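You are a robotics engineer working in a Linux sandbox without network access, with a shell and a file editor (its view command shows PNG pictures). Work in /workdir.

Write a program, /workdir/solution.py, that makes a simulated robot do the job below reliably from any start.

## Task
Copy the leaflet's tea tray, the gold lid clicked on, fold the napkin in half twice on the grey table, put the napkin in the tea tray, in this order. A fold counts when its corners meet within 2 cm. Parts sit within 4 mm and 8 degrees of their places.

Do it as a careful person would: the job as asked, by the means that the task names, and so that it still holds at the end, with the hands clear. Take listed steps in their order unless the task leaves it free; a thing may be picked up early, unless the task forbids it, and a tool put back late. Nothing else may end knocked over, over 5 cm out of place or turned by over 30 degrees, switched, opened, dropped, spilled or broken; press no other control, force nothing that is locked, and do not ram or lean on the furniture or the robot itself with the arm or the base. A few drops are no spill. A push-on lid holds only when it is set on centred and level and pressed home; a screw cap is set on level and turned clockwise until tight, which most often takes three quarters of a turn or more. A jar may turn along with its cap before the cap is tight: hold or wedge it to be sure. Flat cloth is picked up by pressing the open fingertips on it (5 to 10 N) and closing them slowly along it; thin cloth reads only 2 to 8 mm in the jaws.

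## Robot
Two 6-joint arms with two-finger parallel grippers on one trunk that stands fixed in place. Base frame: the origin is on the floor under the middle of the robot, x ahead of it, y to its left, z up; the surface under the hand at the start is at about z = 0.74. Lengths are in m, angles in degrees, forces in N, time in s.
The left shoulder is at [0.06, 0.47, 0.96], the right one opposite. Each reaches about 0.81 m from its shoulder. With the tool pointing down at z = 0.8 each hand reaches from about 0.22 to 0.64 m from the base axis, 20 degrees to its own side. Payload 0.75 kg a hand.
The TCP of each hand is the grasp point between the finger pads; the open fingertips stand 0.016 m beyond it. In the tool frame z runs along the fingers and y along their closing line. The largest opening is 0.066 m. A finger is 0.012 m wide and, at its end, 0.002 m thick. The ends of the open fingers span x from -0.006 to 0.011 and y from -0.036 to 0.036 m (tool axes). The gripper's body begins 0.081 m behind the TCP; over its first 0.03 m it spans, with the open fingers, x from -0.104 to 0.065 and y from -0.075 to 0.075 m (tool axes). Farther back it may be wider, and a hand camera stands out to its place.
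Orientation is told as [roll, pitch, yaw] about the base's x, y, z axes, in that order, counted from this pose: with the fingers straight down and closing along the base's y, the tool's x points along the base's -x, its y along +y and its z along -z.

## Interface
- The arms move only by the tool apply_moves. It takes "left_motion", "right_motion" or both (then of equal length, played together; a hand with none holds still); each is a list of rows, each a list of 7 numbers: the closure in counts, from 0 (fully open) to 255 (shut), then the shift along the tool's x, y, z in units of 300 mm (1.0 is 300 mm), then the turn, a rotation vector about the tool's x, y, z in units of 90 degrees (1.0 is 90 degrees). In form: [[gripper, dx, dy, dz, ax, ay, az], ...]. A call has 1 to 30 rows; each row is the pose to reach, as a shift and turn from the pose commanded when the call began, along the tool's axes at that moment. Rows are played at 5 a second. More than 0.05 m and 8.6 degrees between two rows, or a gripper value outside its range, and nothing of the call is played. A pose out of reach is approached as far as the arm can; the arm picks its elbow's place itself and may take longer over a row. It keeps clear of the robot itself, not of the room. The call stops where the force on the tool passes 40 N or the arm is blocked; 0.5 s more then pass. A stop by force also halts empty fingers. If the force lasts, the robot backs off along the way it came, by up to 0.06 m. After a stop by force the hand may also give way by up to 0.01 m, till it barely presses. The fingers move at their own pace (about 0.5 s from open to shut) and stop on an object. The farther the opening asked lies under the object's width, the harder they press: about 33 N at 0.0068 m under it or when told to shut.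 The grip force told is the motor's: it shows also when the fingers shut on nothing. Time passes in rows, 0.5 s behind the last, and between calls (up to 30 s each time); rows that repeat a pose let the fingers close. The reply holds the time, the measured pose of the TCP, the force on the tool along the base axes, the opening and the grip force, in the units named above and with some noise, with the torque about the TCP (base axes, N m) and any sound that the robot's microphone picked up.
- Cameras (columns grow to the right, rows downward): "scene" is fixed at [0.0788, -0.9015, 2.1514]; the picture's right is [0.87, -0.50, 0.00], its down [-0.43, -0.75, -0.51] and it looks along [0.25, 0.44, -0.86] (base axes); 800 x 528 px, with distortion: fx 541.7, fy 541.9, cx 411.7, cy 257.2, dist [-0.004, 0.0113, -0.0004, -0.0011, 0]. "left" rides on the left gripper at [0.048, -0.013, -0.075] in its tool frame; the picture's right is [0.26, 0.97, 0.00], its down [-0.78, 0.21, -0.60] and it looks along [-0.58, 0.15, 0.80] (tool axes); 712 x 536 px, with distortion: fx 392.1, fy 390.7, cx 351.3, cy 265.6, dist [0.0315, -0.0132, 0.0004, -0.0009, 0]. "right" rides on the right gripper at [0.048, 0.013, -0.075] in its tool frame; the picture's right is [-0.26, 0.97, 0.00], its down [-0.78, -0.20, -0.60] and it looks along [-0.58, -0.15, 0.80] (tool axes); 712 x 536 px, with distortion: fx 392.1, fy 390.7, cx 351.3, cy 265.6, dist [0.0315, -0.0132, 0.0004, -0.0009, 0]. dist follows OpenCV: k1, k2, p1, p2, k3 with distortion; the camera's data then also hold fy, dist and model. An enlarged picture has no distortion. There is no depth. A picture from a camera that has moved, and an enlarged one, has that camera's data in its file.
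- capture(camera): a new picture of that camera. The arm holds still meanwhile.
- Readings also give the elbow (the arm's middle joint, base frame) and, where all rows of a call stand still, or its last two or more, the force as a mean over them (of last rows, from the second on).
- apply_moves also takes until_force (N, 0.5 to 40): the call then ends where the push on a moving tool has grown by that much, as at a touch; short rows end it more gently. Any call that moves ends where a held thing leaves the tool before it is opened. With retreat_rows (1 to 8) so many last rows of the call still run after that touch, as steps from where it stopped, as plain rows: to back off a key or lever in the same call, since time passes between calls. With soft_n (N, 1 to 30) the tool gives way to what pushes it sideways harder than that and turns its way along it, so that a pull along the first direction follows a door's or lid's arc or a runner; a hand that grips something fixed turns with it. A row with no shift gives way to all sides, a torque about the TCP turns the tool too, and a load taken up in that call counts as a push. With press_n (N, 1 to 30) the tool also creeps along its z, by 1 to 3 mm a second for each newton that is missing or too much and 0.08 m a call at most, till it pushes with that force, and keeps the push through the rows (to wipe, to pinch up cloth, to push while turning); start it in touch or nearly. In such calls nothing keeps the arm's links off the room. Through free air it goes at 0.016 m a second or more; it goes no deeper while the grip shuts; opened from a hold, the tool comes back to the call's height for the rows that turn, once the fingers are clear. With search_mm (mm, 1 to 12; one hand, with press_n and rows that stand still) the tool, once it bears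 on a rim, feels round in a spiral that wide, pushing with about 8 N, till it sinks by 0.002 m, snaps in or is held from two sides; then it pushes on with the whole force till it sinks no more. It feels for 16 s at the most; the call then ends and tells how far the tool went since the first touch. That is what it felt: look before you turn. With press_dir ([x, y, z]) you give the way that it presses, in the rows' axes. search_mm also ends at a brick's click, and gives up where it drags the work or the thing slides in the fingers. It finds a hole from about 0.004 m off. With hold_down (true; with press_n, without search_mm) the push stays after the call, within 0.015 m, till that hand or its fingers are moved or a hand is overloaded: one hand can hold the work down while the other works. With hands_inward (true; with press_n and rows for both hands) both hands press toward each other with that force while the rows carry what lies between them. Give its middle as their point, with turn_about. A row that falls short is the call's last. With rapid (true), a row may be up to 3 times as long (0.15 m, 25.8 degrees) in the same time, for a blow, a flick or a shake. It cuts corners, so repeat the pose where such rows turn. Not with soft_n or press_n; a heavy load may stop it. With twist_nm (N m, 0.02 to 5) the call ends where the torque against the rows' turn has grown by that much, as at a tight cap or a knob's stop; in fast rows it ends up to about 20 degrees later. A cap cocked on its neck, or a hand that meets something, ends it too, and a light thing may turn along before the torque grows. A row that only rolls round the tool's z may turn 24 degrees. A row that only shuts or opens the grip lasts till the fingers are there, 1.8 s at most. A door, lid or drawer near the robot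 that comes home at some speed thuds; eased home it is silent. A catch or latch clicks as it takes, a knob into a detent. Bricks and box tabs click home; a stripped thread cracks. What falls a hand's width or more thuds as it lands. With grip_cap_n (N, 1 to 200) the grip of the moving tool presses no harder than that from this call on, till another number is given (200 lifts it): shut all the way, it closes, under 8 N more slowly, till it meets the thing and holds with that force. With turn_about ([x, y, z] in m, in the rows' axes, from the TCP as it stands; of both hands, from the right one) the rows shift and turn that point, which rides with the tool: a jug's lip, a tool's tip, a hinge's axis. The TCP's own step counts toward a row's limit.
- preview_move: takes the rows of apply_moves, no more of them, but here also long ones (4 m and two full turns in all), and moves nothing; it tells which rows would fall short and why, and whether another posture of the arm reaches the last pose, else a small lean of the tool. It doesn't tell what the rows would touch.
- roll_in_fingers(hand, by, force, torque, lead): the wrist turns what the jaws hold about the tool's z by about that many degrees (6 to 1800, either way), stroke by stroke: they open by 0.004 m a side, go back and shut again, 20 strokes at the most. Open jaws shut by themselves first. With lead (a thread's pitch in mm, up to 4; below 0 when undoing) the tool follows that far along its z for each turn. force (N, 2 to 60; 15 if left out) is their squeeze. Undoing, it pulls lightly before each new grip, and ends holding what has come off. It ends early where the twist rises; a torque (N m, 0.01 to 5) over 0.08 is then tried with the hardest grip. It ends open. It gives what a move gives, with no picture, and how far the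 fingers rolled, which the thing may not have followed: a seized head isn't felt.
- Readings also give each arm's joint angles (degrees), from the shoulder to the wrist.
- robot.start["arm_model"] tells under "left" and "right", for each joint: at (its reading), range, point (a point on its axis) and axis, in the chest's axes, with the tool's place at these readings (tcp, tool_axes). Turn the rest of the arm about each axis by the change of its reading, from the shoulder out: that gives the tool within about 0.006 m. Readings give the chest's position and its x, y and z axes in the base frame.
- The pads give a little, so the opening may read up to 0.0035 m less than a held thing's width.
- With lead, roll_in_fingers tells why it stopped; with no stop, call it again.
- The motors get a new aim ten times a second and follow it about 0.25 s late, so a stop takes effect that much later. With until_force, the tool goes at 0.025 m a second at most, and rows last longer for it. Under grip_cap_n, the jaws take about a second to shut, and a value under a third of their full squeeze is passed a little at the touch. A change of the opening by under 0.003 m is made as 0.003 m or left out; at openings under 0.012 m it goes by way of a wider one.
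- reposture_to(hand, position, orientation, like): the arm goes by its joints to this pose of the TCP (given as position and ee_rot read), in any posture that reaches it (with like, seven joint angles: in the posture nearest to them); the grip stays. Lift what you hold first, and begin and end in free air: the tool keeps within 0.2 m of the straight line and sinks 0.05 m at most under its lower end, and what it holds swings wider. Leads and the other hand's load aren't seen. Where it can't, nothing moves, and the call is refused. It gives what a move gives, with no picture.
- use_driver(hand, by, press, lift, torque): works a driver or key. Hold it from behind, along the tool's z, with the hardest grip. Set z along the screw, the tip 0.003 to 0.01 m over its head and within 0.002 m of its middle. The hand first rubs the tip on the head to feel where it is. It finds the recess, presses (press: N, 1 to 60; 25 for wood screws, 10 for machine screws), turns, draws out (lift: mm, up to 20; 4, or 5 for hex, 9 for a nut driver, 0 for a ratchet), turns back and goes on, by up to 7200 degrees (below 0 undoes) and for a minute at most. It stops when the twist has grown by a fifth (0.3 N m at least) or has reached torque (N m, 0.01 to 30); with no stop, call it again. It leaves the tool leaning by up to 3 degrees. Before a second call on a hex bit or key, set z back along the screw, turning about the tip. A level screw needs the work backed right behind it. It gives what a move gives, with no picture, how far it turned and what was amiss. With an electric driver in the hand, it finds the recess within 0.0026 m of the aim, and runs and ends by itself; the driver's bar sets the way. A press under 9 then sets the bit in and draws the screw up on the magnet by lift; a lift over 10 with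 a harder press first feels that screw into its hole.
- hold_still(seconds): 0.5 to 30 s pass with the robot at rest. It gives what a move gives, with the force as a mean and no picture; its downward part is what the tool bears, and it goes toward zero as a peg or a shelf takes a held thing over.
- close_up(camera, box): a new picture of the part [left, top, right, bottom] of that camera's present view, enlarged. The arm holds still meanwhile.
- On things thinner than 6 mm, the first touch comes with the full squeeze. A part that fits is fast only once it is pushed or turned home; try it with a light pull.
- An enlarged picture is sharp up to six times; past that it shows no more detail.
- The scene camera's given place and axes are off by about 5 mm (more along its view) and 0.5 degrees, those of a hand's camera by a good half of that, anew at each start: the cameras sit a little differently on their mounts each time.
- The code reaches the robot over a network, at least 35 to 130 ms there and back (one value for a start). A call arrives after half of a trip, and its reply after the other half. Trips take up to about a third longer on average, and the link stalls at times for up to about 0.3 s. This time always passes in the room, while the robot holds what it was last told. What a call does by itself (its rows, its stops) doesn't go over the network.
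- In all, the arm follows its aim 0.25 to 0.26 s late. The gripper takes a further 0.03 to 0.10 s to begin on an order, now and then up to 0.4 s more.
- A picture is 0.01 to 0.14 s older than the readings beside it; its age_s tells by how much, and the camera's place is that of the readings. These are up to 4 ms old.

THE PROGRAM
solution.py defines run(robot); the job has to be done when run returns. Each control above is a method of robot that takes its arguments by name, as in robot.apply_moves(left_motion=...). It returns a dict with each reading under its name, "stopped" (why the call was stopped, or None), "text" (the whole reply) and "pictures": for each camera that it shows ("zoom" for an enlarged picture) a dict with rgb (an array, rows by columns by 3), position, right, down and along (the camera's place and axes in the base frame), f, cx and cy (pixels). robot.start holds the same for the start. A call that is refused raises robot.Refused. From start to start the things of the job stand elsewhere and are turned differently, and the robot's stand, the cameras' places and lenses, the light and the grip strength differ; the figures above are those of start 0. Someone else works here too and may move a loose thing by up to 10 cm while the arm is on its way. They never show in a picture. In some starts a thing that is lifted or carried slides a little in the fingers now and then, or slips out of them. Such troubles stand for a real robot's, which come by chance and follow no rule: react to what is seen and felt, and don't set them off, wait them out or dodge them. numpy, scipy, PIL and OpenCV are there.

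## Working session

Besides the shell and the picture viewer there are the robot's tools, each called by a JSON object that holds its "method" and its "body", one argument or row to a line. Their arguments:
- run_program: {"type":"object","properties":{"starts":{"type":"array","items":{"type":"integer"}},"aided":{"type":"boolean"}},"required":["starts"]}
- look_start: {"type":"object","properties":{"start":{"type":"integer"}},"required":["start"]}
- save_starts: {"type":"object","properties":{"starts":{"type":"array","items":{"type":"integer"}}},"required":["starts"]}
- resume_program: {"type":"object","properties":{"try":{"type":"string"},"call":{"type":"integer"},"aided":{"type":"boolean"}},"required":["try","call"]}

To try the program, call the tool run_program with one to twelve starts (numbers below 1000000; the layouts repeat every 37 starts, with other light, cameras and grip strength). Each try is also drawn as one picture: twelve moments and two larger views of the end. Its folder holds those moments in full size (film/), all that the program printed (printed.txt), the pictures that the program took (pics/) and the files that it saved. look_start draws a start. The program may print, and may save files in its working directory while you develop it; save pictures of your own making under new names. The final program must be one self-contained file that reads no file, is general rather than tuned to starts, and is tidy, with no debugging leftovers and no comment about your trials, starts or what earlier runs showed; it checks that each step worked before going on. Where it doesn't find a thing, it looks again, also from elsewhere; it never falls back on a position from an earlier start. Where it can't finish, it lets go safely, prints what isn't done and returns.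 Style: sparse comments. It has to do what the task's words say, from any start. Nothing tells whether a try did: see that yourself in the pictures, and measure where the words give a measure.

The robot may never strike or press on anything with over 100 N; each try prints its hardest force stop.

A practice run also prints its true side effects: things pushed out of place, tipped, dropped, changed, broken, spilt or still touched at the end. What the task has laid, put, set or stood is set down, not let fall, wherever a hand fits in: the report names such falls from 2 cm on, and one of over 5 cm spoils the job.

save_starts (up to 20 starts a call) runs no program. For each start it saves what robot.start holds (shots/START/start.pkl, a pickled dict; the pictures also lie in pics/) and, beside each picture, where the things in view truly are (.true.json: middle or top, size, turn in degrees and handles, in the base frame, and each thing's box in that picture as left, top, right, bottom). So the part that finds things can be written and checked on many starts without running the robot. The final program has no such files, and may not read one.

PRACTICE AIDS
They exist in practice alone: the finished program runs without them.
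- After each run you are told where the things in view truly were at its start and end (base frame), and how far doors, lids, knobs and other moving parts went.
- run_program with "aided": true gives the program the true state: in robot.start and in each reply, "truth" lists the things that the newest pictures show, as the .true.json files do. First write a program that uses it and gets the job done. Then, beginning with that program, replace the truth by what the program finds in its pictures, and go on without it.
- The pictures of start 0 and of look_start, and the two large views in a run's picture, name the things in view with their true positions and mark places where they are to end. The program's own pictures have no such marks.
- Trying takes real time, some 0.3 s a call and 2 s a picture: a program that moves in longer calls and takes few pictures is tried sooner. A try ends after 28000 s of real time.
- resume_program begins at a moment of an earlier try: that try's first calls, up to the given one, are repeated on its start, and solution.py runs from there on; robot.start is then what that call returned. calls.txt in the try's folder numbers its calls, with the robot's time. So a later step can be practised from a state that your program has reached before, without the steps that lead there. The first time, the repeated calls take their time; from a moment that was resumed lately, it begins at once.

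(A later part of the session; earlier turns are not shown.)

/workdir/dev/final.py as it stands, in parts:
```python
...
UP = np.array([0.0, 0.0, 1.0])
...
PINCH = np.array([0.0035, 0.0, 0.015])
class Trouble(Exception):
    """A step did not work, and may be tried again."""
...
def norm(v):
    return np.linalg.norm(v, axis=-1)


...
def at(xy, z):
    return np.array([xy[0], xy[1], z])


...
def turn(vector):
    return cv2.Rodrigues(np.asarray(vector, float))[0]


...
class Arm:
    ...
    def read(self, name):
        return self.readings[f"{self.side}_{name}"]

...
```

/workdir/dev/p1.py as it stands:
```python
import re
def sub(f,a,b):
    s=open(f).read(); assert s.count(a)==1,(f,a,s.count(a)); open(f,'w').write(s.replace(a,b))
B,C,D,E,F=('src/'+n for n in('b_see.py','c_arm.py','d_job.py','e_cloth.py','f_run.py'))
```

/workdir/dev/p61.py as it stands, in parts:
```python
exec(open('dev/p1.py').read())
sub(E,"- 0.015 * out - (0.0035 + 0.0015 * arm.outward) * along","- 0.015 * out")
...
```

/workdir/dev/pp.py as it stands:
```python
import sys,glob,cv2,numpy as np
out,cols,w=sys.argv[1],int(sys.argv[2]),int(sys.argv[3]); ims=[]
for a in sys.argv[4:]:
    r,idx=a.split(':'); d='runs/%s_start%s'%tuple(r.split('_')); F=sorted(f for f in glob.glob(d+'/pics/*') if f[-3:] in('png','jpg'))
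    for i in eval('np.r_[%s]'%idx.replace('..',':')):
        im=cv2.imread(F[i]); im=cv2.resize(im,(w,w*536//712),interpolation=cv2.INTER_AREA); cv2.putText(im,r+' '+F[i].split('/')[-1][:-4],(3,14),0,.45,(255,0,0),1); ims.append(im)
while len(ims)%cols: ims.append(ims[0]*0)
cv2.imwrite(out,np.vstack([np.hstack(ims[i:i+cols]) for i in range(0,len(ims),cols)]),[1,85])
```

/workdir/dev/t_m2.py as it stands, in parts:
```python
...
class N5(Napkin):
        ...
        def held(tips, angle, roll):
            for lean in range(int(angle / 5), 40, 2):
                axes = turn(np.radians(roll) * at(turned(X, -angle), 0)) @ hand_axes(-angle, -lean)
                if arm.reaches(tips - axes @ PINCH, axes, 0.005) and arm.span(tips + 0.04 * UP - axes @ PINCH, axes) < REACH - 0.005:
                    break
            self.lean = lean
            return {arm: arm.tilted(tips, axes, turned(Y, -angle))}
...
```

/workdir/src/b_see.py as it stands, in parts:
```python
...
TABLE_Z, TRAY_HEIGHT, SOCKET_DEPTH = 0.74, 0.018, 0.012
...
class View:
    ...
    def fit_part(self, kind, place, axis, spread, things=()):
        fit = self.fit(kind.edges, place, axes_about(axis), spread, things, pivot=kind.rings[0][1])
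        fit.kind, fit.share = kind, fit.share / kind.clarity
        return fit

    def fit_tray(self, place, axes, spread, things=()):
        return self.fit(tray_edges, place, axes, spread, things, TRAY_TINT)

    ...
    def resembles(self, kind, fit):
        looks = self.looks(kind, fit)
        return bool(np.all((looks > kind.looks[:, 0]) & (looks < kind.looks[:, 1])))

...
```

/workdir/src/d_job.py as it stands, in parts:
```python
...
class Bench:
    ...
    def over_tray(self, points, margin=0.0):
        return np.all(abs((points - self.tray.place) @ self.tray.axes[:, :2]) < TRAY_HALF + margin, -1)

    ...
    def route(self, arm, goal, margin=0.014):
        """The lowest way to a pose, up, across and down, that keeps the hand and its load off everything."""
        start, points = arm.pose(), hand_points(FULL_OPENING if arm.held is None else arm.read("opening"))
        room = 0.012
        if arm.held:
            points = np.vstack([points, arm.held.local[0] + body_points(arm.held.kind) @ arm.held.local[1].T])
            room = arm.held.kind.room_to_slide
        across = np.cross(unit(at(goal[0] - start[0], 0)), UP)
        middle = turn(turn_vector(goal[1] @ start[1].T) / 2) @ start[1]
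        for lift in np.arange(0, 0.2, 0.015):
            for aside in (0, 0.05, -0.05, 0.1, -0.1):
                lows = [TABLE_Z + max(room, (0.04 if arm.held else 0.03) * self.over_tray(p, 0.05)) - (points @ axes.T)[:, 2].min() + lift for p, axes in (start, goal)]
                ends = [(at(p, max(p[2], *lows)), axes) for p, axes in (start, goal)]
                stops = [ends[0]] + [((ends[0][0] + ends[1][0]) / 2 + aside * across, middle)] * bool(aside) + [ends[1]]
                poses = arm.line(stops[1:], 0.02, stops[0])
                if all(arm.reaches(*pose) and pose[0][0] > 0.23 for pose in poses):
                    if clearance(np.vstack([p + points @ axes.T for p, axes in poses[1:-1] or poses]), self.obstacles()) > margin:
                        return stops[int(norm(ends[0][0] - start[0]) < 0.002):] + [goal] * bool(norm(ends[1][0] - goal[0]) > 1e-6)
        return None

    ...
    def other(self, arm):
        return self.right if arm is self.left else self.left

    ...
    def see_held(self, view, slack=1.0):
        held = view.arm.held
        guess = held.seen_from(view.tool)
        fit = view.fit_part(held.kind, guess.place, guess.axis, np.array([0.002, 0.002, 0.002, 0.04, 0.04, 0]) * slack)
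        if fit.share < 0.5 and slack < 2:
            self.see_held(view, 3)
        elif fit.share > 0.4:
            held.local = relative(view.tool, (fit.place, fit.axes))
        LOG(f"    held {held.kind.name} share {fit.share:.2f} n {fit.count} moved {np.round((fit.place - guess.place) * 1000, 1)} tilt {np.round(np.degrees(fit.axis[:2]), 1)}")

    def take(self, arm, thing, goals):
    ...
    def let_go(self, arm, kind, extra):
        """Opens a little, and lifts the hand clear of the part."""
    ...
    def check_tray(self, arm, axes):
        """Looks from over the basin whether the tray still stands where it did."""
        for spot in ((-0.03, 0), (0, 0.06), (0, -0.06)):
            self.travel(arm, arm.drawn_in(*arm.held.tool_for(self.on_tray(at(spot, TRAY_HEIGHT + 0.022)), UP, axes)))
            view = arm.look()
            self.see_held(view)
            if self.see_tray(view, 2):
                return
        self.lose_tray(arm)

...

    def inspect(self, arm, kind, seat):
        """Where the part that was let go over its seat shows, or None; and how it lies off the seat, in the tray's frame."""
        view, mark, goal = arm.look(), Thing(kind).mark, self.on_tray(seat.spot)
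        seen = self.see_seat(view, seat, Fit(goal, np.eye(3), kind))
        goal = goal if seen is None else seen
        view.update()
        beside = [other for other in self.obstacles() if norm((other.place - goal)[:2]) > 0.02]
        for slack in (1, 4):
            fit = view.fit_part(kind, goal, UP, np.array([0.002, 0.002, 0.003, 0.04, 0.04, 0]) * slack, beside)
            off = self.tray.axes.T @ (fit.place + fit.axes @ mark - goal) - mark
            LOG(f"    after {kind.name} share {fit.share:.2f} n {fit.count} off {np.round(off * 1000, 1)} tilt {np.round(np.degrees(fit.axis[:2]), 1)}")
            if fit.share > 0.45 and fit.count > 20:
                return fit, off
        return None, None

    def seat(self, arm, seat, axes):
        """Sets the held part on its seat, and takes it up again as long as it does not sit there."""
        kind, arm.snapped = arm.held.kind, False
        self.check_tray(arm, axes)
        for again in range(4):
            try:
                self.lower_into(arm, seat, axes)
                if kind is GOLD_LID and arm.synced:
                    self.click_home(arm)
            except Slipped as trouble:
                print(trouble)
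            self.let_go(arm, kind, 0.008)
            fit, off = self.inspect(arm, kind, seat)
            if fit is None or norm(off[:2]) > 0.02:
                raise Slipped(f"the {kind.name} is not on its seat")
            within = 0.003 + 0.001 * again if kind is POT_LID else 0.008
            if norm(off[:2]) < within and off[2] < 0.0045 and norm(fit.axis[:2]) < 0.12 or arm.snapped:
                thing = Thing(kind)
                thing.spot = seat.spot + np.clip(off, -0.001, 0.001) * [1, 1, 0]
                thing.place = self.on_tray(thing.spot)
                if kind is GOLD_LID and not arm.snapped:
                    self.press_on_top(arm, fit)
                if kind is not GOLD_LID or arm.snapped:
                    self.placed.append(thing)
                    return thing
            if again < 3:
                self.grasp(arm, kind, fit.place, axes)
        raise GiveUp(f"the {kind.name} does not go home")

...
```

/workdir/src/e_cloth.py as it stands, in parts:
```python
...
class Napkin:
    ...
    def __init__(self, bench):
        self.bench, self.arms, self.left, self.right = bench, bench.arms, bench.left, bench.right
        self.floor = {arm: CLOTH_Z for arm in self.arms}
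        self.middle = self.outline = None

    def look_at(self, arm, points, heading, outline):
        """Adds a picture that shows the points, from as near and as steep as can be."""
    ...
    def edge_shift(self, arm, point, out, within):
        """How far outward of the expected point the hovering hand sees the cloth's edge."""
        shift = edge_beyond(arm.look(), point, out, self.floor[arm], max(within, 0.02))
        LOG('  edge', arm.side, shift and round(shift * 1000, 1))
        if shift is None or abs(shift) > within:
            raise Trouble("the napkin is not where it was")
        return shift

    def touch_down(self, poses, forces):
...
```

View /workdir/dev/n132.jpg

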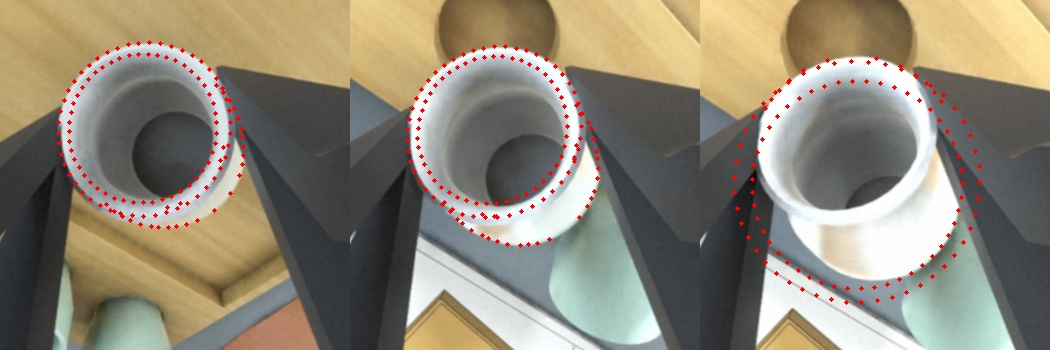

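```bash
cd /workdir && cat > dev/p62.py <<'EOF'
exec(open('dev/p1.py').read())
sub(D,"""lows = [TABLE_Z + max(room, (0.04 if arm.held else 0.03) * self.over_tray(p, 0.05)) - (points""","""lows = [TABLE_Z + room + TRAY_HEIGHT * self.over_tray(p, 0.05) - (points""")
sub(D,"at(spot, TRAY_HEIGHT + 0.022)), UP","at(spot, TRAY_HEIGHT + arm.held.kind.room_to_slide)), UP")
sub(D,"""        if fit.share < 0.5 and slack < 2:
            self.see_held(view, 3)
        elif fit.share > 0.4:
""","""        if fit.share < 0.5 and slack < 2:
            return self.see_held(view, 3)
        if fit.share < 0.5 and held.kind.height > 0.05:
            fit = max(fit, *view.slid_parts(held.kind), key=lambda other: other.share * (other is fit or other.share > 0.6))
        if fit.share > 0.4:
""")
sub(B,"""    def fit_tray(self, place""","""    def slid_parts(self, kind):
        \"\"\"Fits for a part that may have slid down and swung in the fingers.\"\"\"
        place, axes = self.tool
        swung = [turn(np.radians(angle) * axes[:, 1]) @ UP for angle in range(-45, 46, 15)]
        return [self.fit_part(kind, place + axes @ PINCH - grip * axis, axis, [0.004, 0.004, 0.004, 0.1, 0.1, 0])
                for grip in np.arange(kind.height - 0.01, kind.grasp, -0.01) for axis in swung]

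    def fit_tray(self, place""")
sub(D,"""    def inspect(self, arm, kind, seat):
        \"\"\"Where the part that was let go over its seat shows, or None; and how it lies off the seat, in the tray's frame.\"\"\"""",
"""    def inspect(self, arm, kind, seat, slipped):
        \"\"\"Where the part that was let go over its seat shows, or None; and how it lies off the seat, in the tray's frame.\"\"\"""")
sub(D,"if fit.share > 0.45 and fit.count > 20:\n                return fit, off","if fit.share > 0.45 and fit.count > 20 and (not slipped or view.resembles(kind, fit)):\n                return fit, off")
sub(D,"""            self.let_go(arm, kind, 0.008)
            fit, off = self.inspect(arm, kind, seat)
""","""            slipped = arm.held is None
            self.let_go(arm, kind, 0.008)
            fit, off = self.inspect(arm, kind, seat, slipped)
""")
sub(E,"        self.middle = self.outline = None\n","        self.middle = self.outline = None\n        self.missed = []\n")
sub(E,"""        if shift is None or abs(shift) > within:
            raise Trouble("the napkin is not where it was")
        return shift
""","""        if shift is not None and abs(shift) <= within:
            return shift
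        if any(norm(point - other) < 0.005 for other in self.missed):
            return 0.0  # A new survey has put the edge at the same place.
        self.missed.append(point)
        raise Trouble("the napkin is not where it was")
""")
EOF
python dev/p62.py; grep -n "^TRAY_HEIGHT\|TRAY_HEIGHT," src/*.py | head -3; grep -h "held \(cup\|honey\|caddy\)" runs/05[67]*/printed.txt | awk '{for(i=1;i<NF;i++) if($i=="share") print $(i+1)}' | sort -n | awk '{a[NR]=$1} END{print NR,a[1],a[3],a[10],a[int(NR/10)],a[int(NR/2)]}'; cat dev/rec.py | head -60; cat dev/util2.py | head -80
```

```text
src/b_see.py:76:TABLE_Z, TRAY_HEIGHT, SOCKET_DEPTH = 0.74, 0.018, 0.012
src/b_see.py:339:                for place, i in self.likely_places(outlines, TABLE_Z + TRAY_HEIGHT, (0.3, -0.7), (0.7, 0), 0.003, 0.005, 5)]
0     


import pickle, traceback
def LOG(*a): print(*a)
class Recorder:
    def __init__(s,robot):
        s.r=robot; s.start=robot.start; s.Refused=robot.Refused; s.last=dict(robot.start); s.log=[]; s.truth=robot.start.get('truth'); s.n=0; s.bench=None
        s.add('start',{},robot.start)
    def add(s,name,kw,r):
        d=dict(r); d['pictures']={c:dict(p,rgb=cv2.imencode('.png',p['rgb'])[1].tobytes()) for c,p in (r.get('pictures') or {}).items()}
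        if s.bench: d['arms']={a.side:(a.bias.copy(),a.camera,a.grey,a.held and (a.held.kind.name,a.held.local)) for a in s.bench.arms}
        d['n']=s.n
        s.log.append((name,kw,d,{k:v for k,v in s.last.items() if k not in('pictures','text','truth','arm_model')}))
    def __getattr__(s,name):
        def f(**kw):
            s.n+=1
            r=getattr(s.r,name)(**kw); s.add(name,kw,r)
            if 'left_position' in r: s.last=r
            if r.get('truth'): s.truth=r['truth']
            if r.get('stopped'): LOG('   call',s.n,'STOPPED',r['stopped'])
            for x in r.get('text','').split('\n'):
                if 'out of reach' in x or 'leant' in x: LOG('   call',s.n,'SHORT',x)
            for k in r:
                if 'sound' in k or 'heard' in k: LOG('   call',s.n,k,r[k])
            return r
        return f
    def mark(s,tag,data): s.log.append(('mark',tag,{'data':data},{}))
    def save(s): pickle.dump(s.log,open('log.pkl','wb'))
def run(robot):
    global LOG
    rec=Recorder(robot); out=open('log.txt','w')
    def LOG(*a): print('[%d %.0f]'%(rec.n,rec.last['time']),*a,file=out,flush=True)
    try: main(rec)
    except Exception: LOG(traceback.format_exc()); print(traceback.format_exc()[-600:])
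    finally: rec.save()

def truth(robot,name): return [t for t in robot.truth if t['name']==name]
def zoom_at(robot,P,half):
    p=robot.start['pictures']['scene']; q=np.array([p['right'],p['down'],p['along']])@(np.array(P)-p['position'])
    c=q[:2]/q[2]*p['f']+[p['cx'],p['cy']]; h=max(half/q[2]*p['f'],44)
    c=np.clip(c,[1.5*h,h],[800-1.5*h,528-h])
    return robot.close_up(camera='scene',box=[int(c[0]-1.5*h),int(c[1]-h),int(c[0]+1.5*h),int(c[1]+h)])
LAYOUTS={0: [0.337, 0.706, 0.357, -0.218], 1: [0.383, 0.282, 0.285, -0.044], 2: [0.38, 0.452, 0.287, -0.018], 3: [0.279, 0.757, 0.284, -0.046], 4: [0.343, 0.239, 0.342, -0.083], 5: [0.309, 0.173, 0.34, -0.089], 6: [0.373, 0.188, 0.339, -0.097], 7: [0.354, 0.223, 0.284, -0.049], 8: [0.399, 0.237, 0.283, -0.051], 9: [0.244, 0.777, 0.283, -0.054], 10: [0.37, 0.194, 0.347, -0.059], 11: [0.317, 0.157, 0.268, -0.109], 12: [0.338, 0.34, 0.348, -0.044], 13: [0.395, 0.221, 0.348, -0.051], 14: [0.339, 0.701, 0.418, -0.235], 15: [0.345, 0.694, 0.267, -0.111], 16: [0.341, 0.7, 0.318, -0.153], 17: [0.318, 0.726, 0.333, -0.118], 18: [0.359, 0.214, 0.285, -0.041], 19: [0.46, 0.352, 0.339, -0.098], 20: [0.416, 0.328, 0.287, -0.024], 21: [0.352, 0.274, 0.346, -0.061], 22: [0.334, 0.252, 0.337, -0.104], 23: [0.359, 0.213, 0.344, -0.078], 24: [0.406, 0.316, 0.349, -0.041], 25: [0.398, 0.306, 0.35, -0.033], 26: [0.377, 0.179, 0.333, -0.116], 27: [0.365, 0.204, 0.33, -0.127], 28: [0.372, 0.191, 0.267, -0.111], 29: [0.357, 0.217, 0.344, -0.072], 30: [0.334, 0.253, 0.339, -0.095], 31: [0.381, 0.17, 0.324, -0.141], 32: [0.392, 0.359, 0.347, -0.054], 33: [0.343, 0.694, 0.392, -0.244], 34: [0.359, 0.288, 0.287, -0.028], 35: [0.286, 0.752, 0.279, -0.074], 36: [0.364, 0.205, 0.274, -0.091]}
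def which(robot): return min(LAYOUTS,key=lambda i:norm(np.array(robot.start['left_position'][:2]+robot.start['right_position'][:2])-LAYOUTS[i]))
SC12={12: (-0.3769, 1.0848), 49: (0.3934, -0.9767), 86: (-0.6427, 0.8131), 123: (0.0127, -1.225), 160: (-0.4568, 0.7088), 197: (0.0865, -1.0333), 234: (0.0844, -0.0973), 271: (0.0328, 0.0136), 308: (0.1175, -0.895), 345: (0.2874, -0.9891), 382: (0.1424, -0.6385), 419: (-0.1519, -0.9445)}
def variant(robot):
    if 'KK' in globals(): return KK
    p=robot.start['pictures'].get('scene',{'position':[0,0]})['position'][:2]; v=list(SC12.values())
    return min(range(len(v)),key=lambda i:norm(np.subtract(p,v[i])))
def spread(robot):
    k=own(robot); return None if k is None else int(1000*norm(k[:,None]-k).max())

def own(robot):
    t=truth(robot,'napkin'); return np.array(t[0]['own_corners']) if t and 'own_corners' in t[0] else None
ROBOT=[None]
def GAPS(tag):
    robot=ROBOT[0]; t=truth(robot,'napkin') if robot.truth else None
    if t and 'own_corners' in t[0]:
        k=np.array(t[0]['own_corners'])*1000; LOG(tag,'GAPS',str([(k[j]-k[i]).round().astype(int).tolist() for i,j in((0,3),(1,2),(0,1),(3,2))]).replace(', ',','),'S',int(norm(k[:,None]-k).max()),'top',t[0].get('top_z'))
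    else: LOG(tag)
def prepare(robot):
    b=Bench(robot); robot.bench=b; ROBOT[0]=robot; b.survey()
    b.park(b.right)
    b.travel(b.left,b.view_pose(b.left,at((.38,-.12),.74),.33,-10)); v=b.left.look(); f=v.fit_tray(b.tray.place,b.tray.axes,[.012,.012,.006,.02,.02,.03])
    if f.share>.48 and f.count>80: b.tray.seen(v,f); b.calibrate()
    LOG('left sees tray',round(f.share,2),f.count)
    return b
def M():
    k=own(ROBOT[0]) if ROBOT[0].truth else None
    return 4 if k is None else 500*(k[3,0]-k[0,0]+k[2,0]-k[1,0])
V=dict(li=.016,dl=.006,dr=.001,F=9,H=.033,lt=10,rt=10,stand=.038,gap=.02,wx=.086,push=.014,drag=.04,keep=0,drag1=0,h1=.005,wipe=.018,m=-1,mode='P',back=0,h2=.009); V['in']=.008
```

```bash
cd /workdir && grep -h "FOLD\|2 pinched\|2 hang0\|2 laid\|2 down\|IN TRAY\|3 before\|DL\|skew" runs/057_start{1,2,3}*/printed.txt | cut -c1-230 | head -70; ls -d runs/05[3-7]* | tr '\n' ' '
```

```text
runs/053_start12 runs/053_start123 runs/053_start160 runs/053_start197 runs/053_start234 runs/053_start271 runs/053_start308 runs/053_start345 runs/053_start382 runs/053_start419 runs/053_start49 runs/053_start86 runs/054_start1 runs/054_start15 runs/054_start16 runs/054_start2 runs/054_start22 runs/054_start3 runs/054_start32 runs/054_start33 runs/054_start4 runs/054_start6 runs/054_start7 runs/054_start9 runs/055_start12 runs/055_start123 runs/055_start160 runs/055_start197 runs/055_start234 runs/055_start271 runs/055_start308 runs/055_start345 runs/055_start382 runs/055_start419 runs/055_start49 runs/055_start86 runs/056_start12 runs/056_start123 runs/056_start160 runs/056_start197 runs/056_start234 runs/056_start271 runs/056_start308 runs/056_start345 runs/056_start382 runs/056_start419 runs/056_start49 runs/056_start86 runs/057_start31 runs/057_start35 runs/057_start36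 runs/057_start38 runs/057_start39 runs/057_start46 runs/057_start48 runs/057_start51 runs/057_start57 runs/057_start61 runs/057_start65 runs/057_start67 grep: runs/057_start1*/printed.txt: No such file or directory
grep: runs/057_start2*/printed.txt: No such file or directory
```

```bash
cd /workdir && grep -h "held \(cup\|honey\|caddy\)" runs/05[47]*/log.txt | awk '{for(i=1;i<NF;i++) if($i=="share") print $(i+1)}' | sort -n | awk '{a[NR]=$1} END{print NR,a[1],a[3],a[10],a[int(NR/10)],a[int(NR/2)]}'; for r in runs/054* runs/057*; do echo $r $(grep -h " DL" $r/log.txt | cut -d']' -f2); grep -h "FOLD\|2 pinched\|2 hang0\|2 laid\|IN TRAY" $r/log.txt | cut -d']' -f2- | cut -c1-110 | sed 's/GAPS//; s/top.*//'; done
```

```text
419 0.22 0.32 0.63 0.69 0.76
runs/054_start1 DL 10.0
 FOLD 1  [[2,-10,-1],[7,-9,-1],[-5,-344,0],[0,-343,0]] S 353 
 2 pinched  [[6,-8,0],[4,-6,0],[-1,-303,0],[-3,-301,0]] S 309 
 2 hang0  [[21,-1,-5],[8,4,-9],[12,-33,3],[-1,-28,-1]] S 35 
 2 laid  [[22,2,0],[4,17,0],[4,-17,0],[-14,-2,0]] S 26 
 FOLD 2  [[21,2,1],[3,13,0],[4,-13,0],[-14,-2,-1]] S 22 
 IN TRAY  [[27,43,-16],[1,9,0],[14,32,-17],[-12,-2,-1]] S 53 
 IN TRAY  [[32,39,1],[1,9,0],[18,29,0],[-13,-1,-1]] S 50 
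runs/054_start15 DL 10.0
 FOLD 1  [[5,-8,0],[3,-6,0],[-4,-344,0],[-6,-342,0]] S 350 
 2 pinched  [[2,-8,-1],[0,-4,-1],[-8,-305,0],[-10,-301,0]] S 309 
 2 hang0  [[6,1,-1],[-5,1,-3],[11,-24,2],[0,-24,0]] S 26 
 2 laid  [[2,-5,0],[-6,21,1],[15,-25,-1],[7,1,0]] S 29 
 FOLD 2  [[4,-5,0],[-5,14,0],[6,-18,-1],[-3,1,-1]] S 19 
 IN TRAY  [[8,24,-1],[-2,11,0],[2,16,-2],[-8,3,-1]] S 27 
 IN TRAY  [[10,19,-6],[-2,4,0],[4,15,-7],[-8,0,-1]] S 22 
runs/054_start16 DL 6.0
 FOLD 1  [[2,-9,-1],[3,-9,-1],[-4,-344,0],[-3,-344,0]] S 353 
 2 pinched  [[2,-8,-1],[2,-2,0],[0,-307,-1],[0,-301,0]] S 309 
 2 hang0  [[15,-1,-2],[-2,20,-7],[13,-41,2],[-4,-20,-3]] S 43 
 2 laid  [[17,1,1],[4,16,0],[8,-15,0],[-5,0,-1]] S 18 
 FOLD 2  [[19,1,1],[4,14,0],[10,-13,0],[-5,0,-1]] S 19 
 IN TRAY  [[25,40,-16],[0,16,0],[17,31,-17],[-8,7,-1]] S 52 
 IN TRAY  [[32,36,1],[2,17,0],[22,26,0],[-8,7,-1]] S 49 
runs/054_start2 DL 6.0
 FOLD 1  [[2,-12,0],[5,-11,-1],[-3,-344,1],[0,-343,0]] S 355 
 2 pinched  [[-1,-16,0],[0,-6,0],[-5,-300,0],[-4,-290,0]] S 306 
 2 hang0  [[12,-3,-3],[-1,21,-5],[25,-54,-5],[12,-30,-7]] S 59 
 2 laid  [[13,0,0],[11,29,0],[22,-29,0],[20,0,0]] S 36 
 FOLD 2  [[14,0,0],[6,21,0],[18,-19,0],[10,2,0]] S 26 
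 IN TRAY  [[26,8,0],[4,17,0],[35,-7,0],[13,2,0]] S 40 
 IN TRAY  [[28,1,-12],[8,7,-1],[34,-6,-11],[14,0,0]] S 43 
runs/054_start22 DL 6.0
 FOLD 1  [[1,-10,0],[2,-8,-1],[-10,-345,1],[-9,-343,0]] S 353 
 2 pinched  [[-4,-18,0],[-2,-12,-1],[-15,-294,1],[-13,-288,0]] S 306 
 2 hang0  [[-4,-2,16],[-4,22,-9],[13,-39,7],[13,-15,-18]] S 41 
 2 laid  [[1,-20,0],[9,29,0],[20,-19,0],[28,30,0]] S 41 
 FOLD 2  [[1,-19,0],[2,19,0],[21,-10,0],[22,28,0]] S 35 
 IN TRAY  [[4,0,0],[1,19,0],[19,17,0],[16,36,0]] S 41 
 IN TRAY  [[5,-7,0],[1,19,0],[21,8,0],[17,34,0]] S 38 
runs/054_start3 DL 10.0
 FOLD 1  [[6,-7,0],[3,-7,0],[-6,-344,0],[-9,-344,0]] S 351 
 2 pinched  [[2,-5,-1],[-1,-1,-1],[-1,-306,0],[-4,-302,0]] S 307 
 2 hang0  [[14,-2,-5],[-4,0,-6],[18,-33,0],[0,-31,-1]] S 37 
 2 laid  [[16,2,0],[-8,17,1],[29,-16,-1],[5,-1,0]] S 33 
 FOLD 2  [[16,1,0],[-3,15,0],[17,-15,0],[-2,-1,0]] S 22 
 IN TRAY  [[25,17,2],[-2,0,1],[20,19,0],[-7,2,-1]] S 30 
 IN TRAY  [[27,6,2],[-1,0,1],[22,7,0],[-6,1,-1]] S 27 
runs/054_start32 DL 6.0
 FOLD 1  [[6,-8,0],[6,-8,0],[-4,-344,0],[-4,-344,0]] S 352 
 2 pinched  [[7,-6,0],[1,-3,-1],[2,-304,1],[-4,-301,0]] S 307 
 2 hang0  [[20,-4,-4],[-2,10,-4],[22,-48,-3],[0,-34,-3]] S 52 
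 2 laid  [[19,-2,1],[-9,28,1],[21,-28,-1],[-7,2,-1]] S 35 
 FOLD 2  [[19,-1,1],[-7,16,0],[19,-16,0],[-7,1,-1]] S 24 
 IN TRAY  [[19,0,0],[0,17,0],[15,-19,0],[-4,-2,0]] S 24 
 IN TRAY  [[19,0,-2],[1,9,0],[14,-11,-2],[-4,-2,0]] S 19 
runs/054_start33 DL 10.0
 FOLD 1  [[3,-9,-1],[3,-8,0],[-3,-344,-1],[-3,-343,0]] S 352 
 2 pinched  [[-1,-11,0],[-1,0,-1],[-16,-293,1],[-16,-282,0]] S 293 
 2 hang0  [[16,0,-5],[11,15,-12],[12,-43,6],[7,-28,-1]] S 45 
 2 laid  [[18,2,0],[18,22,0],[9,-22,0],[9,-2,0]] S 28 
 FOLD 2  [[20,3,0],[18,17,0],[8,-16,0],[6,-2,0]] S 26 
 IN TRAY  [[24,6,0],[23,6,0],[-3,1,-1],[-4,1,-1]] S 27 
 IN TRAY  [[23,0,-2],[23,0,0],[-5,0,-3],[-5,0,-1]] S 28 
runs/054_start4 DL 6.0
 FOLD 1  [[4,-8,-1],[4,-8,-1],[1,-344,0],[1,-344,0]] S 352 
 2 pinched  [[2,-7,-1],[1,-1,0],[0,-307,-1],[-1,-301,0]] S 308 
 2 hang0  [[16,-2,-3],[0,6,-8],[13,-41,3],[-3,-33,-2]] S 43 
 2 laid  [[20,5,0],[3,14,0],[16,-12,0],[-1,-3,0]] S 20 
 FOLD 2  [[20,4,0],[3,10,0],[16,-9,0],[-1,-3,0]] S 20 
 IN TRAY  [[25,17,1],[6,7,0],[19,11,0],[0,1,-1]] S 30 
 IN TRAY  [[25,7,-14],[6,1,1],[19,6,-16],[0,0,-1]] S 29 
runs/054_start6 DL 6.0
 FOLD 1  [[3,-9,-1],[4,-8,-1],[-6,-344,0],[-5,-343,0]] S 352 
 2 pinched  [[-1,-9,0],[2,-3,0],[-8,-307,0],[-5,-301,0]] S 310 
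 2 hang0  [[18,-3,-5],[1,2,-8],[12,-36,1],[-5,-31,-2]] S 37 
 2 laid  [[18,4,0],[3,18,0],[14,-14,0],[-1,0,0]] S 19 
 FOLD 2  [[17,1,0],[4,15,0],[12,-15,0],[-1,-1,0]] S 19 
 IN TRAY  [[17,3,1],[2,4,0],[5,-1,0],[-10,0,-1]] S 17 
 IN TRAY  [[16,-1,-7],[16,1,12],[-9,-23,-30],[-9,-21,-11]] S 40 
runs/054_start7 DL 10.0
 FOLD 1  [[8,-8,0],[4,-7,0],[-2,-344,0],[-6,-343,0]] S 351 
 2 pinched  [[6,-6,0],[2,-3,0],[-4,-306,0],[-8,-303,0]] S 309 
 2 hang0  [[15,-1,-4],[0,8,-5],[25,-36,1],[10,-27,0]] S 43 
 2 laid  [[16,6,0],[-5,8,1],[35,-10,-1],[14,-8,0]] S 36 
 FOLD 2  [[16,5,0],[-3,4,0],[22,-5,-1],[3,-6,-1]] S 22 
 IN TRAY  [[18,25,1],[-1,2,1],[23,21,0],[4,-2,0]] S 31 
 IN TRAY  [[21,24,2],[0,1,1],[25,19,0],[4,-4,-1]] S 32 
runs/054_start9 DL 10.0
runs/057_start31 DL 11.0
 FOLD 1  [[4,-9,-1],[5,-8,0],[-3,-344,-1],[-2,-343,0]] S 352 
 2 pinched  [[7,-7,0],[2,-2,0],[-6,-303,0],[-11,-298,0]] S 305 
 2 hang0  [[18,-2,-3],[-1,2,-9],[-4,-8,2],[-23,-4,-4]] S 23 
 2 laid  [[22,4,1],[5,26,0],[-1,-21,0],[-18,1,-1]] S 33 
 FOLD 2  [[22,2,0],[6,22,0],[-1,-19,0],[-17,1,0]] S 31 
 IN TRAY  [[21,1,1],[4,16,0],[-1,-14,0],[-18,1,-1]] S 26 
runs/057_start35 DL 11.0
runs/057_start36 DL 8.0
runs/057_start38 DL 11.0
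 FOLD 1  [[6,-7,0],[4,-6,0],[-6,-344,0],[-8,-343,0]] S 350 
 2 pinched  [[3,-11,0],[2,-2,0],[-8,-310,0],[-9,-301,0]] S 312 
 2 hang0  [[8,-13,2],[-21,-2,-1],[3,-21,1],[-26,-10,-2]] S 29 
 2 laid  [[8,-7,0],[-18,16,0],[5,-22,-1],[-21,1,-1]] S 24 
 FOLD 2  [[8,-6,0],[-19,14,0],[6,-19,-1],[-21,1,-1]] S 23 
 IN TRAY  [[10,-1,0],[-14,14,0],[8,-4,-2],[-16,11,-2]] S 19 
runs/057_start39 DL 8.0
 FOLD 1  [[2,-9,-1],[5,-9,-1],[-4,-344,0],[-1,-344,0]] S 353 
 2 pinched  [[0,-12,0],[2,-4,0],[-2,-299,0],[0,-291,0]] S 303 
 2 hang0  [[15,-2,-3],[-4,7,-4],[29,-31,-6],[10,-22,-7]] S 42 
 2 laid  [[17,-2,0],[-6,10,0],[39,-6,0],[16,6,0]] S 39 
 FOLD 2  [[16,-2,0],[-2,10,0],[28,-10,0],[10,2,0]] S 29 
 IN TRAY  [[17,-1,1],[-1,6,0],[28,-5,0],[10,2,-1]] S 28 
runs/057_start46 DL 8.0
 FOLD 1  [[7,-6,0],[4,-7,0],[-4,-343,0],[-7,-344,0]] S 350 
 2 pinched  [[5,-7,0],[1,-2,0],[-1,-307,0],[-5,-302,0]] S 309 
 2 hang0  [[11,0,-4],[-2,12,-7],[19,-36,1],[6,-24,-2]] S 40 
 2 laid  [[12,4,-1],[2,21,0],[19,-16,-1],[9,1,0]] S 24 
 FOLD 2  [[12,2,0],[3,18,0],[19,-14,0],[10,2,0]] S 23 
 IN TRAY  [[20,13,0],[6,16,0],[23,-2,0],[9,1,0]] S 32 
runs/057_start48 DL 11.0
 FOLD 1  [[-22,-18,0],[4,-19,0],[-32,-343,0],[-6,-344,0]] S 363 
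 2 pinched  [[-24,-17,0],[-3,-16,-1],[-39,-299,1],[-18,-298,0]] S 317 
 2 hang0  [[-38,5,17],[-9,-2,-14],[-59,-35,22],[-30,-42,-9]] S 77 
 2 laid  [[-38,-21,1],[2,35,0],[-69,-50,0],[-29,6,-1]] S 85 
 FOLD 2  [[-37,-20,1],[3,34,0],[-68,-47,0],[-28,7,-1]] S 82 
 IN TRAY  [[-29,-18,1],[-2,27,0],[-54,-43,0],[-27,2,-1]] S 69 
 IN TRAY  [[-27,-15,1],[-1,27,0],[-54,-39,0],[-28,3,-1]] S 66 
runs/057_start51 DL 8.0
 FOLD 1  [[-19,-18,0],[6,-18,0],[-26,-343,0],[-1,-343,0]] S 361 
 2 pinched  [[-34,-21,0],[3,-14,-1],[-39,-297,1],[-2,-290,0]] S 313 
 2 hang0  [[-29,-2,21],[10,2,-19],[-30,-40,30],[9,-36,-10]] S 58 
 2 laid  [[-45,-39,0],[21,66,0],[-41,-97,0],[25,8,0]] S 105 
 FOLD 2  [[-37,-32,0],[14,62,0],[-32,-87,0],[19,7,0]] S 92 
 IN TRAY  [[-25,-13,1],[21,27,0],[-32,-36,0],[14,4,-1]] S 48 
runs/057_start57 DL 11.0
 FOLD 1  [[6,-8,0],[5,-7,0],[-3,-344,0],[-4,-343,0]] S 351 
 2 pinched  [[0,-5,-1],[0,-3,-1],[-8,-303,0],[-8,-301,0]] S 306 
 2 hang0  [[-5,-1,-1],[-2,0,-6],[6,-29,3],[9,-28,-2]] S 30 
 2 laid  [[-3,2,-1],[-13,25,1],[21,-25,-2],[11,-2,0]] S 36 
 FOLD 2  [[-3,3,-2],[0,23,0],[6,-25,-2],[9,-5,0]] S 29 
 IN TRAY  [[-3,4,-2],[-1,21,0],[8,-21,-2],[10,-4,0]] S 27 
runs/057_start61 DL 8.0
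 FOLD 1  [[4,-9,-1],[5,-9,0],[-1,-343,-1],[0,-343,0]] S 352 
 2 pinched  [[1,-9,-1],[1,-3,-1],[-1,-307,0],[-1,-301,0]] S 310 
 2 hang0  [[13,1,-4],[-1,1,-7],[16,-15,3],[2,-15,0]] S 22 
 2 laid  [[16,5,0],[7,38,0],[22,-40,0],[13,-7,0]] S 45 
 FOLD 2  [[17,3,0],[9,41,0],[16,-44,0],[8,-6,0]] S 47 
 IN TRAY  [[21,7,0],[3,17,0],[27,-12,0],[9,-2,0]] S 30 
runs/057_start65 DL 11.0
 FOLD 1  [[5,-7,0],[3,-6,0],[-3,-344,0],[-5,-343,0]] S 350 
 2 pinched  [[4,-9,0],[1,0,-1],[-8,-310,1],[-11,-301,0]] S 310 
 2 hang0  [[16,-7,-2],[2,2,-8],[-4,-14,3],[-18,-5,-3]] S 21 
 2 laid  [[18,0,0],[5,14,0],[-1,-12,-1],[-14,2,-1]] S 22 
 FOLD 2  [[18,0,1],[6,16,0],[-2,-15,0],[-14,1,-1]] S 25 
 IN TRAY  [[18,-1,0],[7,14,0],[-1,-7,-1],[-12,8,-1]] S 19 
runs/057_start67 DL 11.0
 FOLD 1  [[16,-6,0],[4,-5,0],[-8,-344,0],[-20,-343,0]] S 349 
 2 pinched  [[6,-6,0],[2,-2,0],[-24,-305,0],[-28,-301,0]] S 307 
 2 hang0  [[12,-2,-2],[2,13,-8],[-17,-40,4],[-27,-25,-2]] S 48 
 2 laid  [[13,1,-1],[4,10,0],[-15,-8,-2],[-24,1,-1]] S 29 
 FOLD 2  [[13,0,-1],[3,9,0],[-15,-8,-2],[-25,1,-1]] S 29 
 IN TRAY  [[20,5,0],[3,-1,1],[-3,19,-2],[-20,13,-1]] S 27 
```

```bash
cd /workdir; python dev/pp.py dev/n133.jpg 6 330 058_518:-12..0 058_526:-12..0 058_523:-12..0
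```

```text
(no output)
```

View /workdir/dev/n133.jpg

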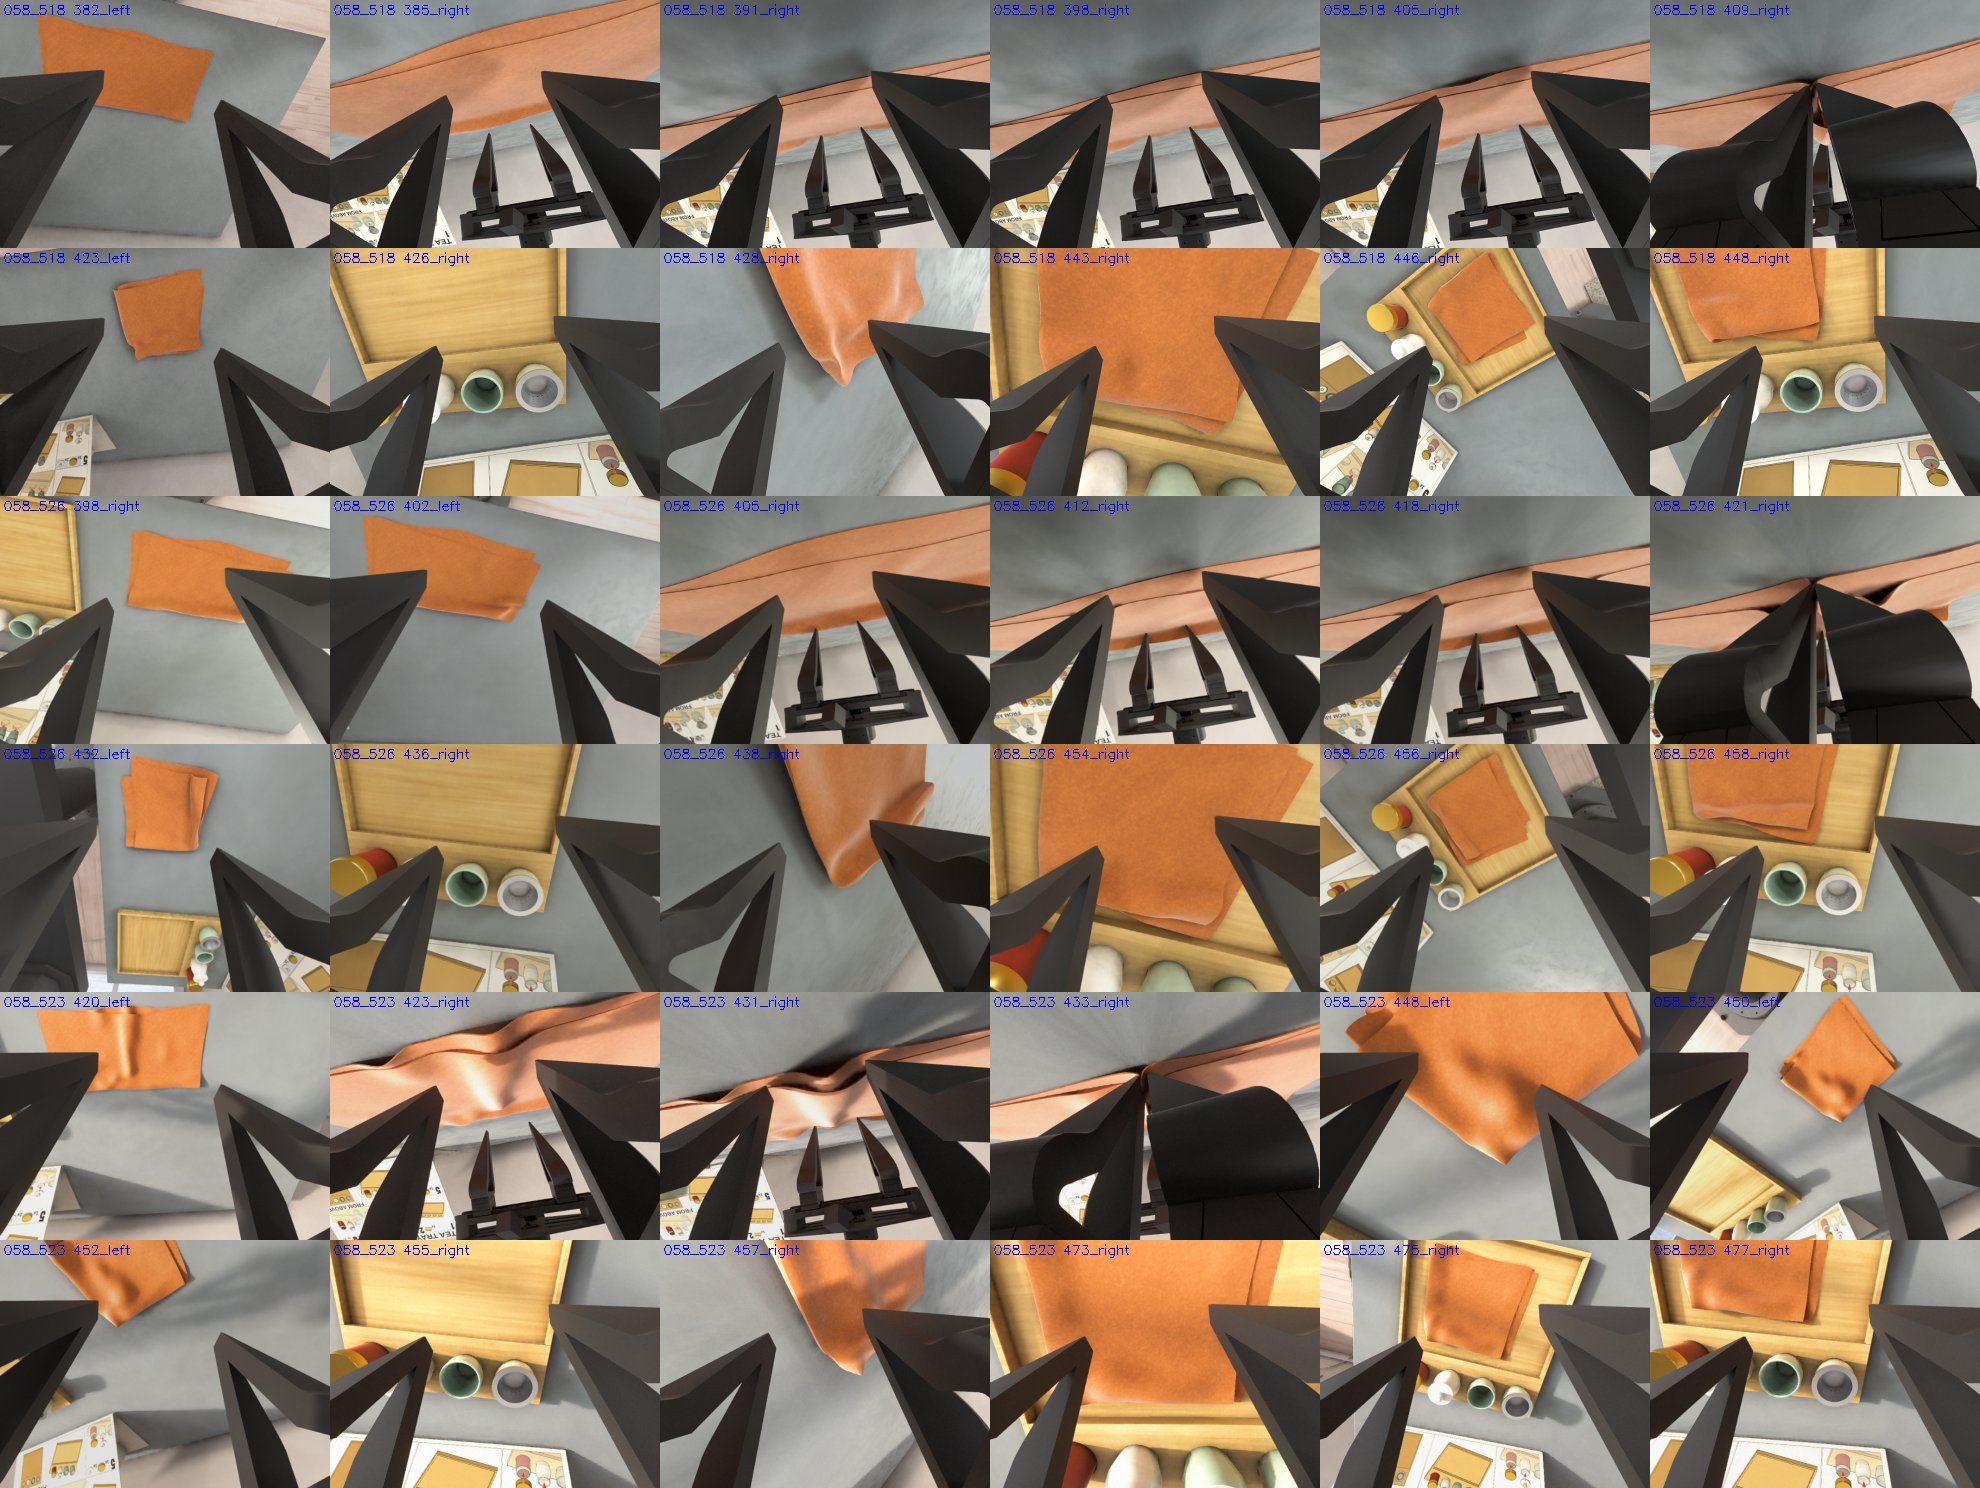

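```bash
cd /workdir && for r in runs/04[4-9]* runs/05[0-7]*; do [ -f $r/log.txt ] && grep -q "FOLD 1 GAPS" $r/log.txt && echo ${r#runs/} $(grep -h "FOLD 1 GAPS" $r/log.txt | head -1| sed 's/.*GAPS//; s/S .*//' | cut -d']' -f1,2); done | paste - - - | column -t | head -60; diff <(sed -n '/def touch_down/,/def see_strip/p' runs/054_start1/solution.py) <(sed -n '/def touch_down/,/def see_strip/p' src/e_cloth.py) | head -90
```

```text
20,21c20,21
<     def work_jaws(forces, opening, still=(0, 0)):
<         """Slowly moves the pressed fingertips to an opening. The finger that lies toward `still` stays where it is."""
---
>     def work_jaws(forces, opening):
>         """Slowly moves the pressed fingertips to an opening."""
25,28c25
<             shifts = (start - np.r_[widths[1:], opening]) / 2 + 0.003 * np.sign(start - opening)
<             poses = {arm: forward(arm.side, arm.aim) for arm in forces}
<             plans = {arm: [inverse(arm.side, place + shift * at(still, 0), axes) for shift in shifts] for arm, (place, axes) in poses.items()}
<             stopped = send(plans, widths)["stopped"]
---
>             stopped = send({arm: [arm.aim] * len(widths) for arm in forces}, widths)["stopped"]
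51c48
<     def undo_pinch(self, forces, why, opening=RIDGE_OPENING, still=(0, 0)):
---
>     def undo_pinch(self, forces, why):
53c50
<         self.work_jaws(forces, opening, still)
---
>         self.work_jaws(forces, RIDGE_OPENING)
61c58
<     def pick_up(self, forces, *undoing):
---
>     def pick_up(self, forces):
68c65
<         self.undo_pinch(forces, "the napkin was not caught", *undoing)
---
>         self.undo_pinch(forces, "the napkin was not caught")bash: column: command not found
```

```bash
cd /workdir && for r in 057_start48 057_start51 057_start67 057_start31 057_start61; do echo == $r; grep -h -B12 "FOLD 1 GAPS" runs/$r/log.txt | cut -c1-170 | grep -v "after\|fit"; done
```

```text
== 057_start48
[331 508]     over seat [-2.2 -0.  13.3]
[336 514]     seated [ 1.1 -0.1  0.3] F [-1.0, 0.2, 9.7]
[337 516]    call 337 heard snap
[337 516]     pressed 14 True [ 505.2 -539.1  809.2] F [-0.7, -0.6, 18.9]
[354 545]   corners left [[0.0, 0.0], [0.0, 2.0]] 338
[357 553]   corners right [[-2.0, 0.0], [0.0, 2.0]] 340
[360 559]   edge left -3.0
[361 559]   edge right 9.0
[369 575] PINCH 1 [0.0039, 0.0039] [[377.0, 71.0, 742.0], [390.0, -236.0, 743.0]]
[382 607]   strip [181. 358.] 89 [394.  50.]
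[382 607] FOLD 1 GAPS [[-22,-18,0],[4,-19,0],[-32,-343,0],[-6,-344,0]] S 363 top 0.757
== 057_start51
[319 474]     over seat [ 0.9 -1.  14.7]
[324 479]     seated [ 0.9 -0.6  0.4] F [-0.2, -0.3, 10.6]
[325 480]    call 325 heard snap
[325 480]     pressed 14 True [ 547.8 -595.5  808. ] F [0.4, -0.5, 15.6]
[344 510]   corners left [[0.0, 2.0], [-2.0, 0.0]] 340
[347 518]   corners right [[-2.0, 0.0], [0.0, -2.0]] 340
[350 524]   edge left -3.0
[351 524]   edge right 8.2
[359 539] PINCH 1 [0.0045, 0.0039] [[441.0, 41.0, 742.0], [483.0, -264.0, 743.0]]
[372 571]   strip [177. 364.] 90 [394.  46.]
[372 571] FOLD 1 GAPS [[-19,-18,0],[6,-18,0],[-26,-343,0],[-1,-343,0]] S 361 top 0.757
== 057_start67
[296 453]     over seat [-0.1  0.5 16.5]
[297 455]     seated [ 1.1 -0.3  0.6] F [-2.2, -0.7, 10.6]
[298 457]    call 298 heard snap
[298 457]     pressed 14 True [ 559.  -488.1  808. ] F [-2.3, 0.6, 18.1]
[313 482]   corners left [[0.0, 2.0], [2.0, 2.0]] 335
[316 489]   corners right [[0.0, 0.0], [4.0, -4.0]] 337
[319 495]   edge left -2.2
[320 495]   edge right 7.4
[328 512] PINCH 1 [0.0046, 0.0046] [[437.0, 154.0, 742.0], [473.0, -152.0, 742.0]]
[341 544]   strip [177. 351.] 88 [395.  51.]
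[341 544] FOLD 1 GAPS [[16,-6,0],[4,-5,0],[-8,-344,0],[-20,-343,0]] S 349 top 0.758
== 057_start31
[319 503]     over seat [-0.2 -0.  15.1]
[320 505]     seated [ 1.4 -0.1  1.1] F [-2.7, -0.2, 9.9]
[321 507]    call 321 heard snap
[321 507]     pressed 14 True [ 551.  -545.8  808.7] F [-4.1, 1.1, 20.0]
[338 535]   corners left [[0.0, 2.0], [-2.0, 0.0]] 339
[341 543]   corners right [[0.0, 0.0], [0.0, 0.0]] 338
[344 550]   edge left -3.0
[345 550]   edge right 9.0
[352 568] PINCH 1 [0.0018, 0.0022] [[465.0, 87.0, 742.0], [446.0, -223.0, 743.0]]
[365 600]   strip [177. 353.] 89 [391.  48.]
[365 600] FOLD 1 GAPS [[4,-9,-1],[5,-8,0],[-3,-344,-1],[-2,-343,0]] S 352 top 0.754
== 057_start61
[302 479]     over seat [-0.5 -2.1 13.4]
[306 484]     seated [ 0.3 -0.2  0.9] F [-1.3, -0.3, 11.0]
[307 485]    call 307 heard snap
[307 485]     pressed 14 True [ 556.5 -392.1  810.2] F [-1.0, -0.8, 18.7]
[322 509]   corners left [[2.0, 0.0], [-2.0, 6.0]] 338
[325 516]   corners right [[0.0, 0.0], [2.0, -2.0]] 339
[328 522]   edge left -3.0
[329 522]   edge right 7.8
[337 538] PINCH 1 [0.0037, 0.0044] [[441.0, 250.0, 743.0], [468.0, -58.0, 743.0]]
[350 570]   strip [177. 355.] 91 [390.  47.]
[350 570] FOLD 1 GAPS [[4,-9,-1],[5,-9,0],[-1,-343,-1],[0,-343,0]] S 352 top 0.755
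```

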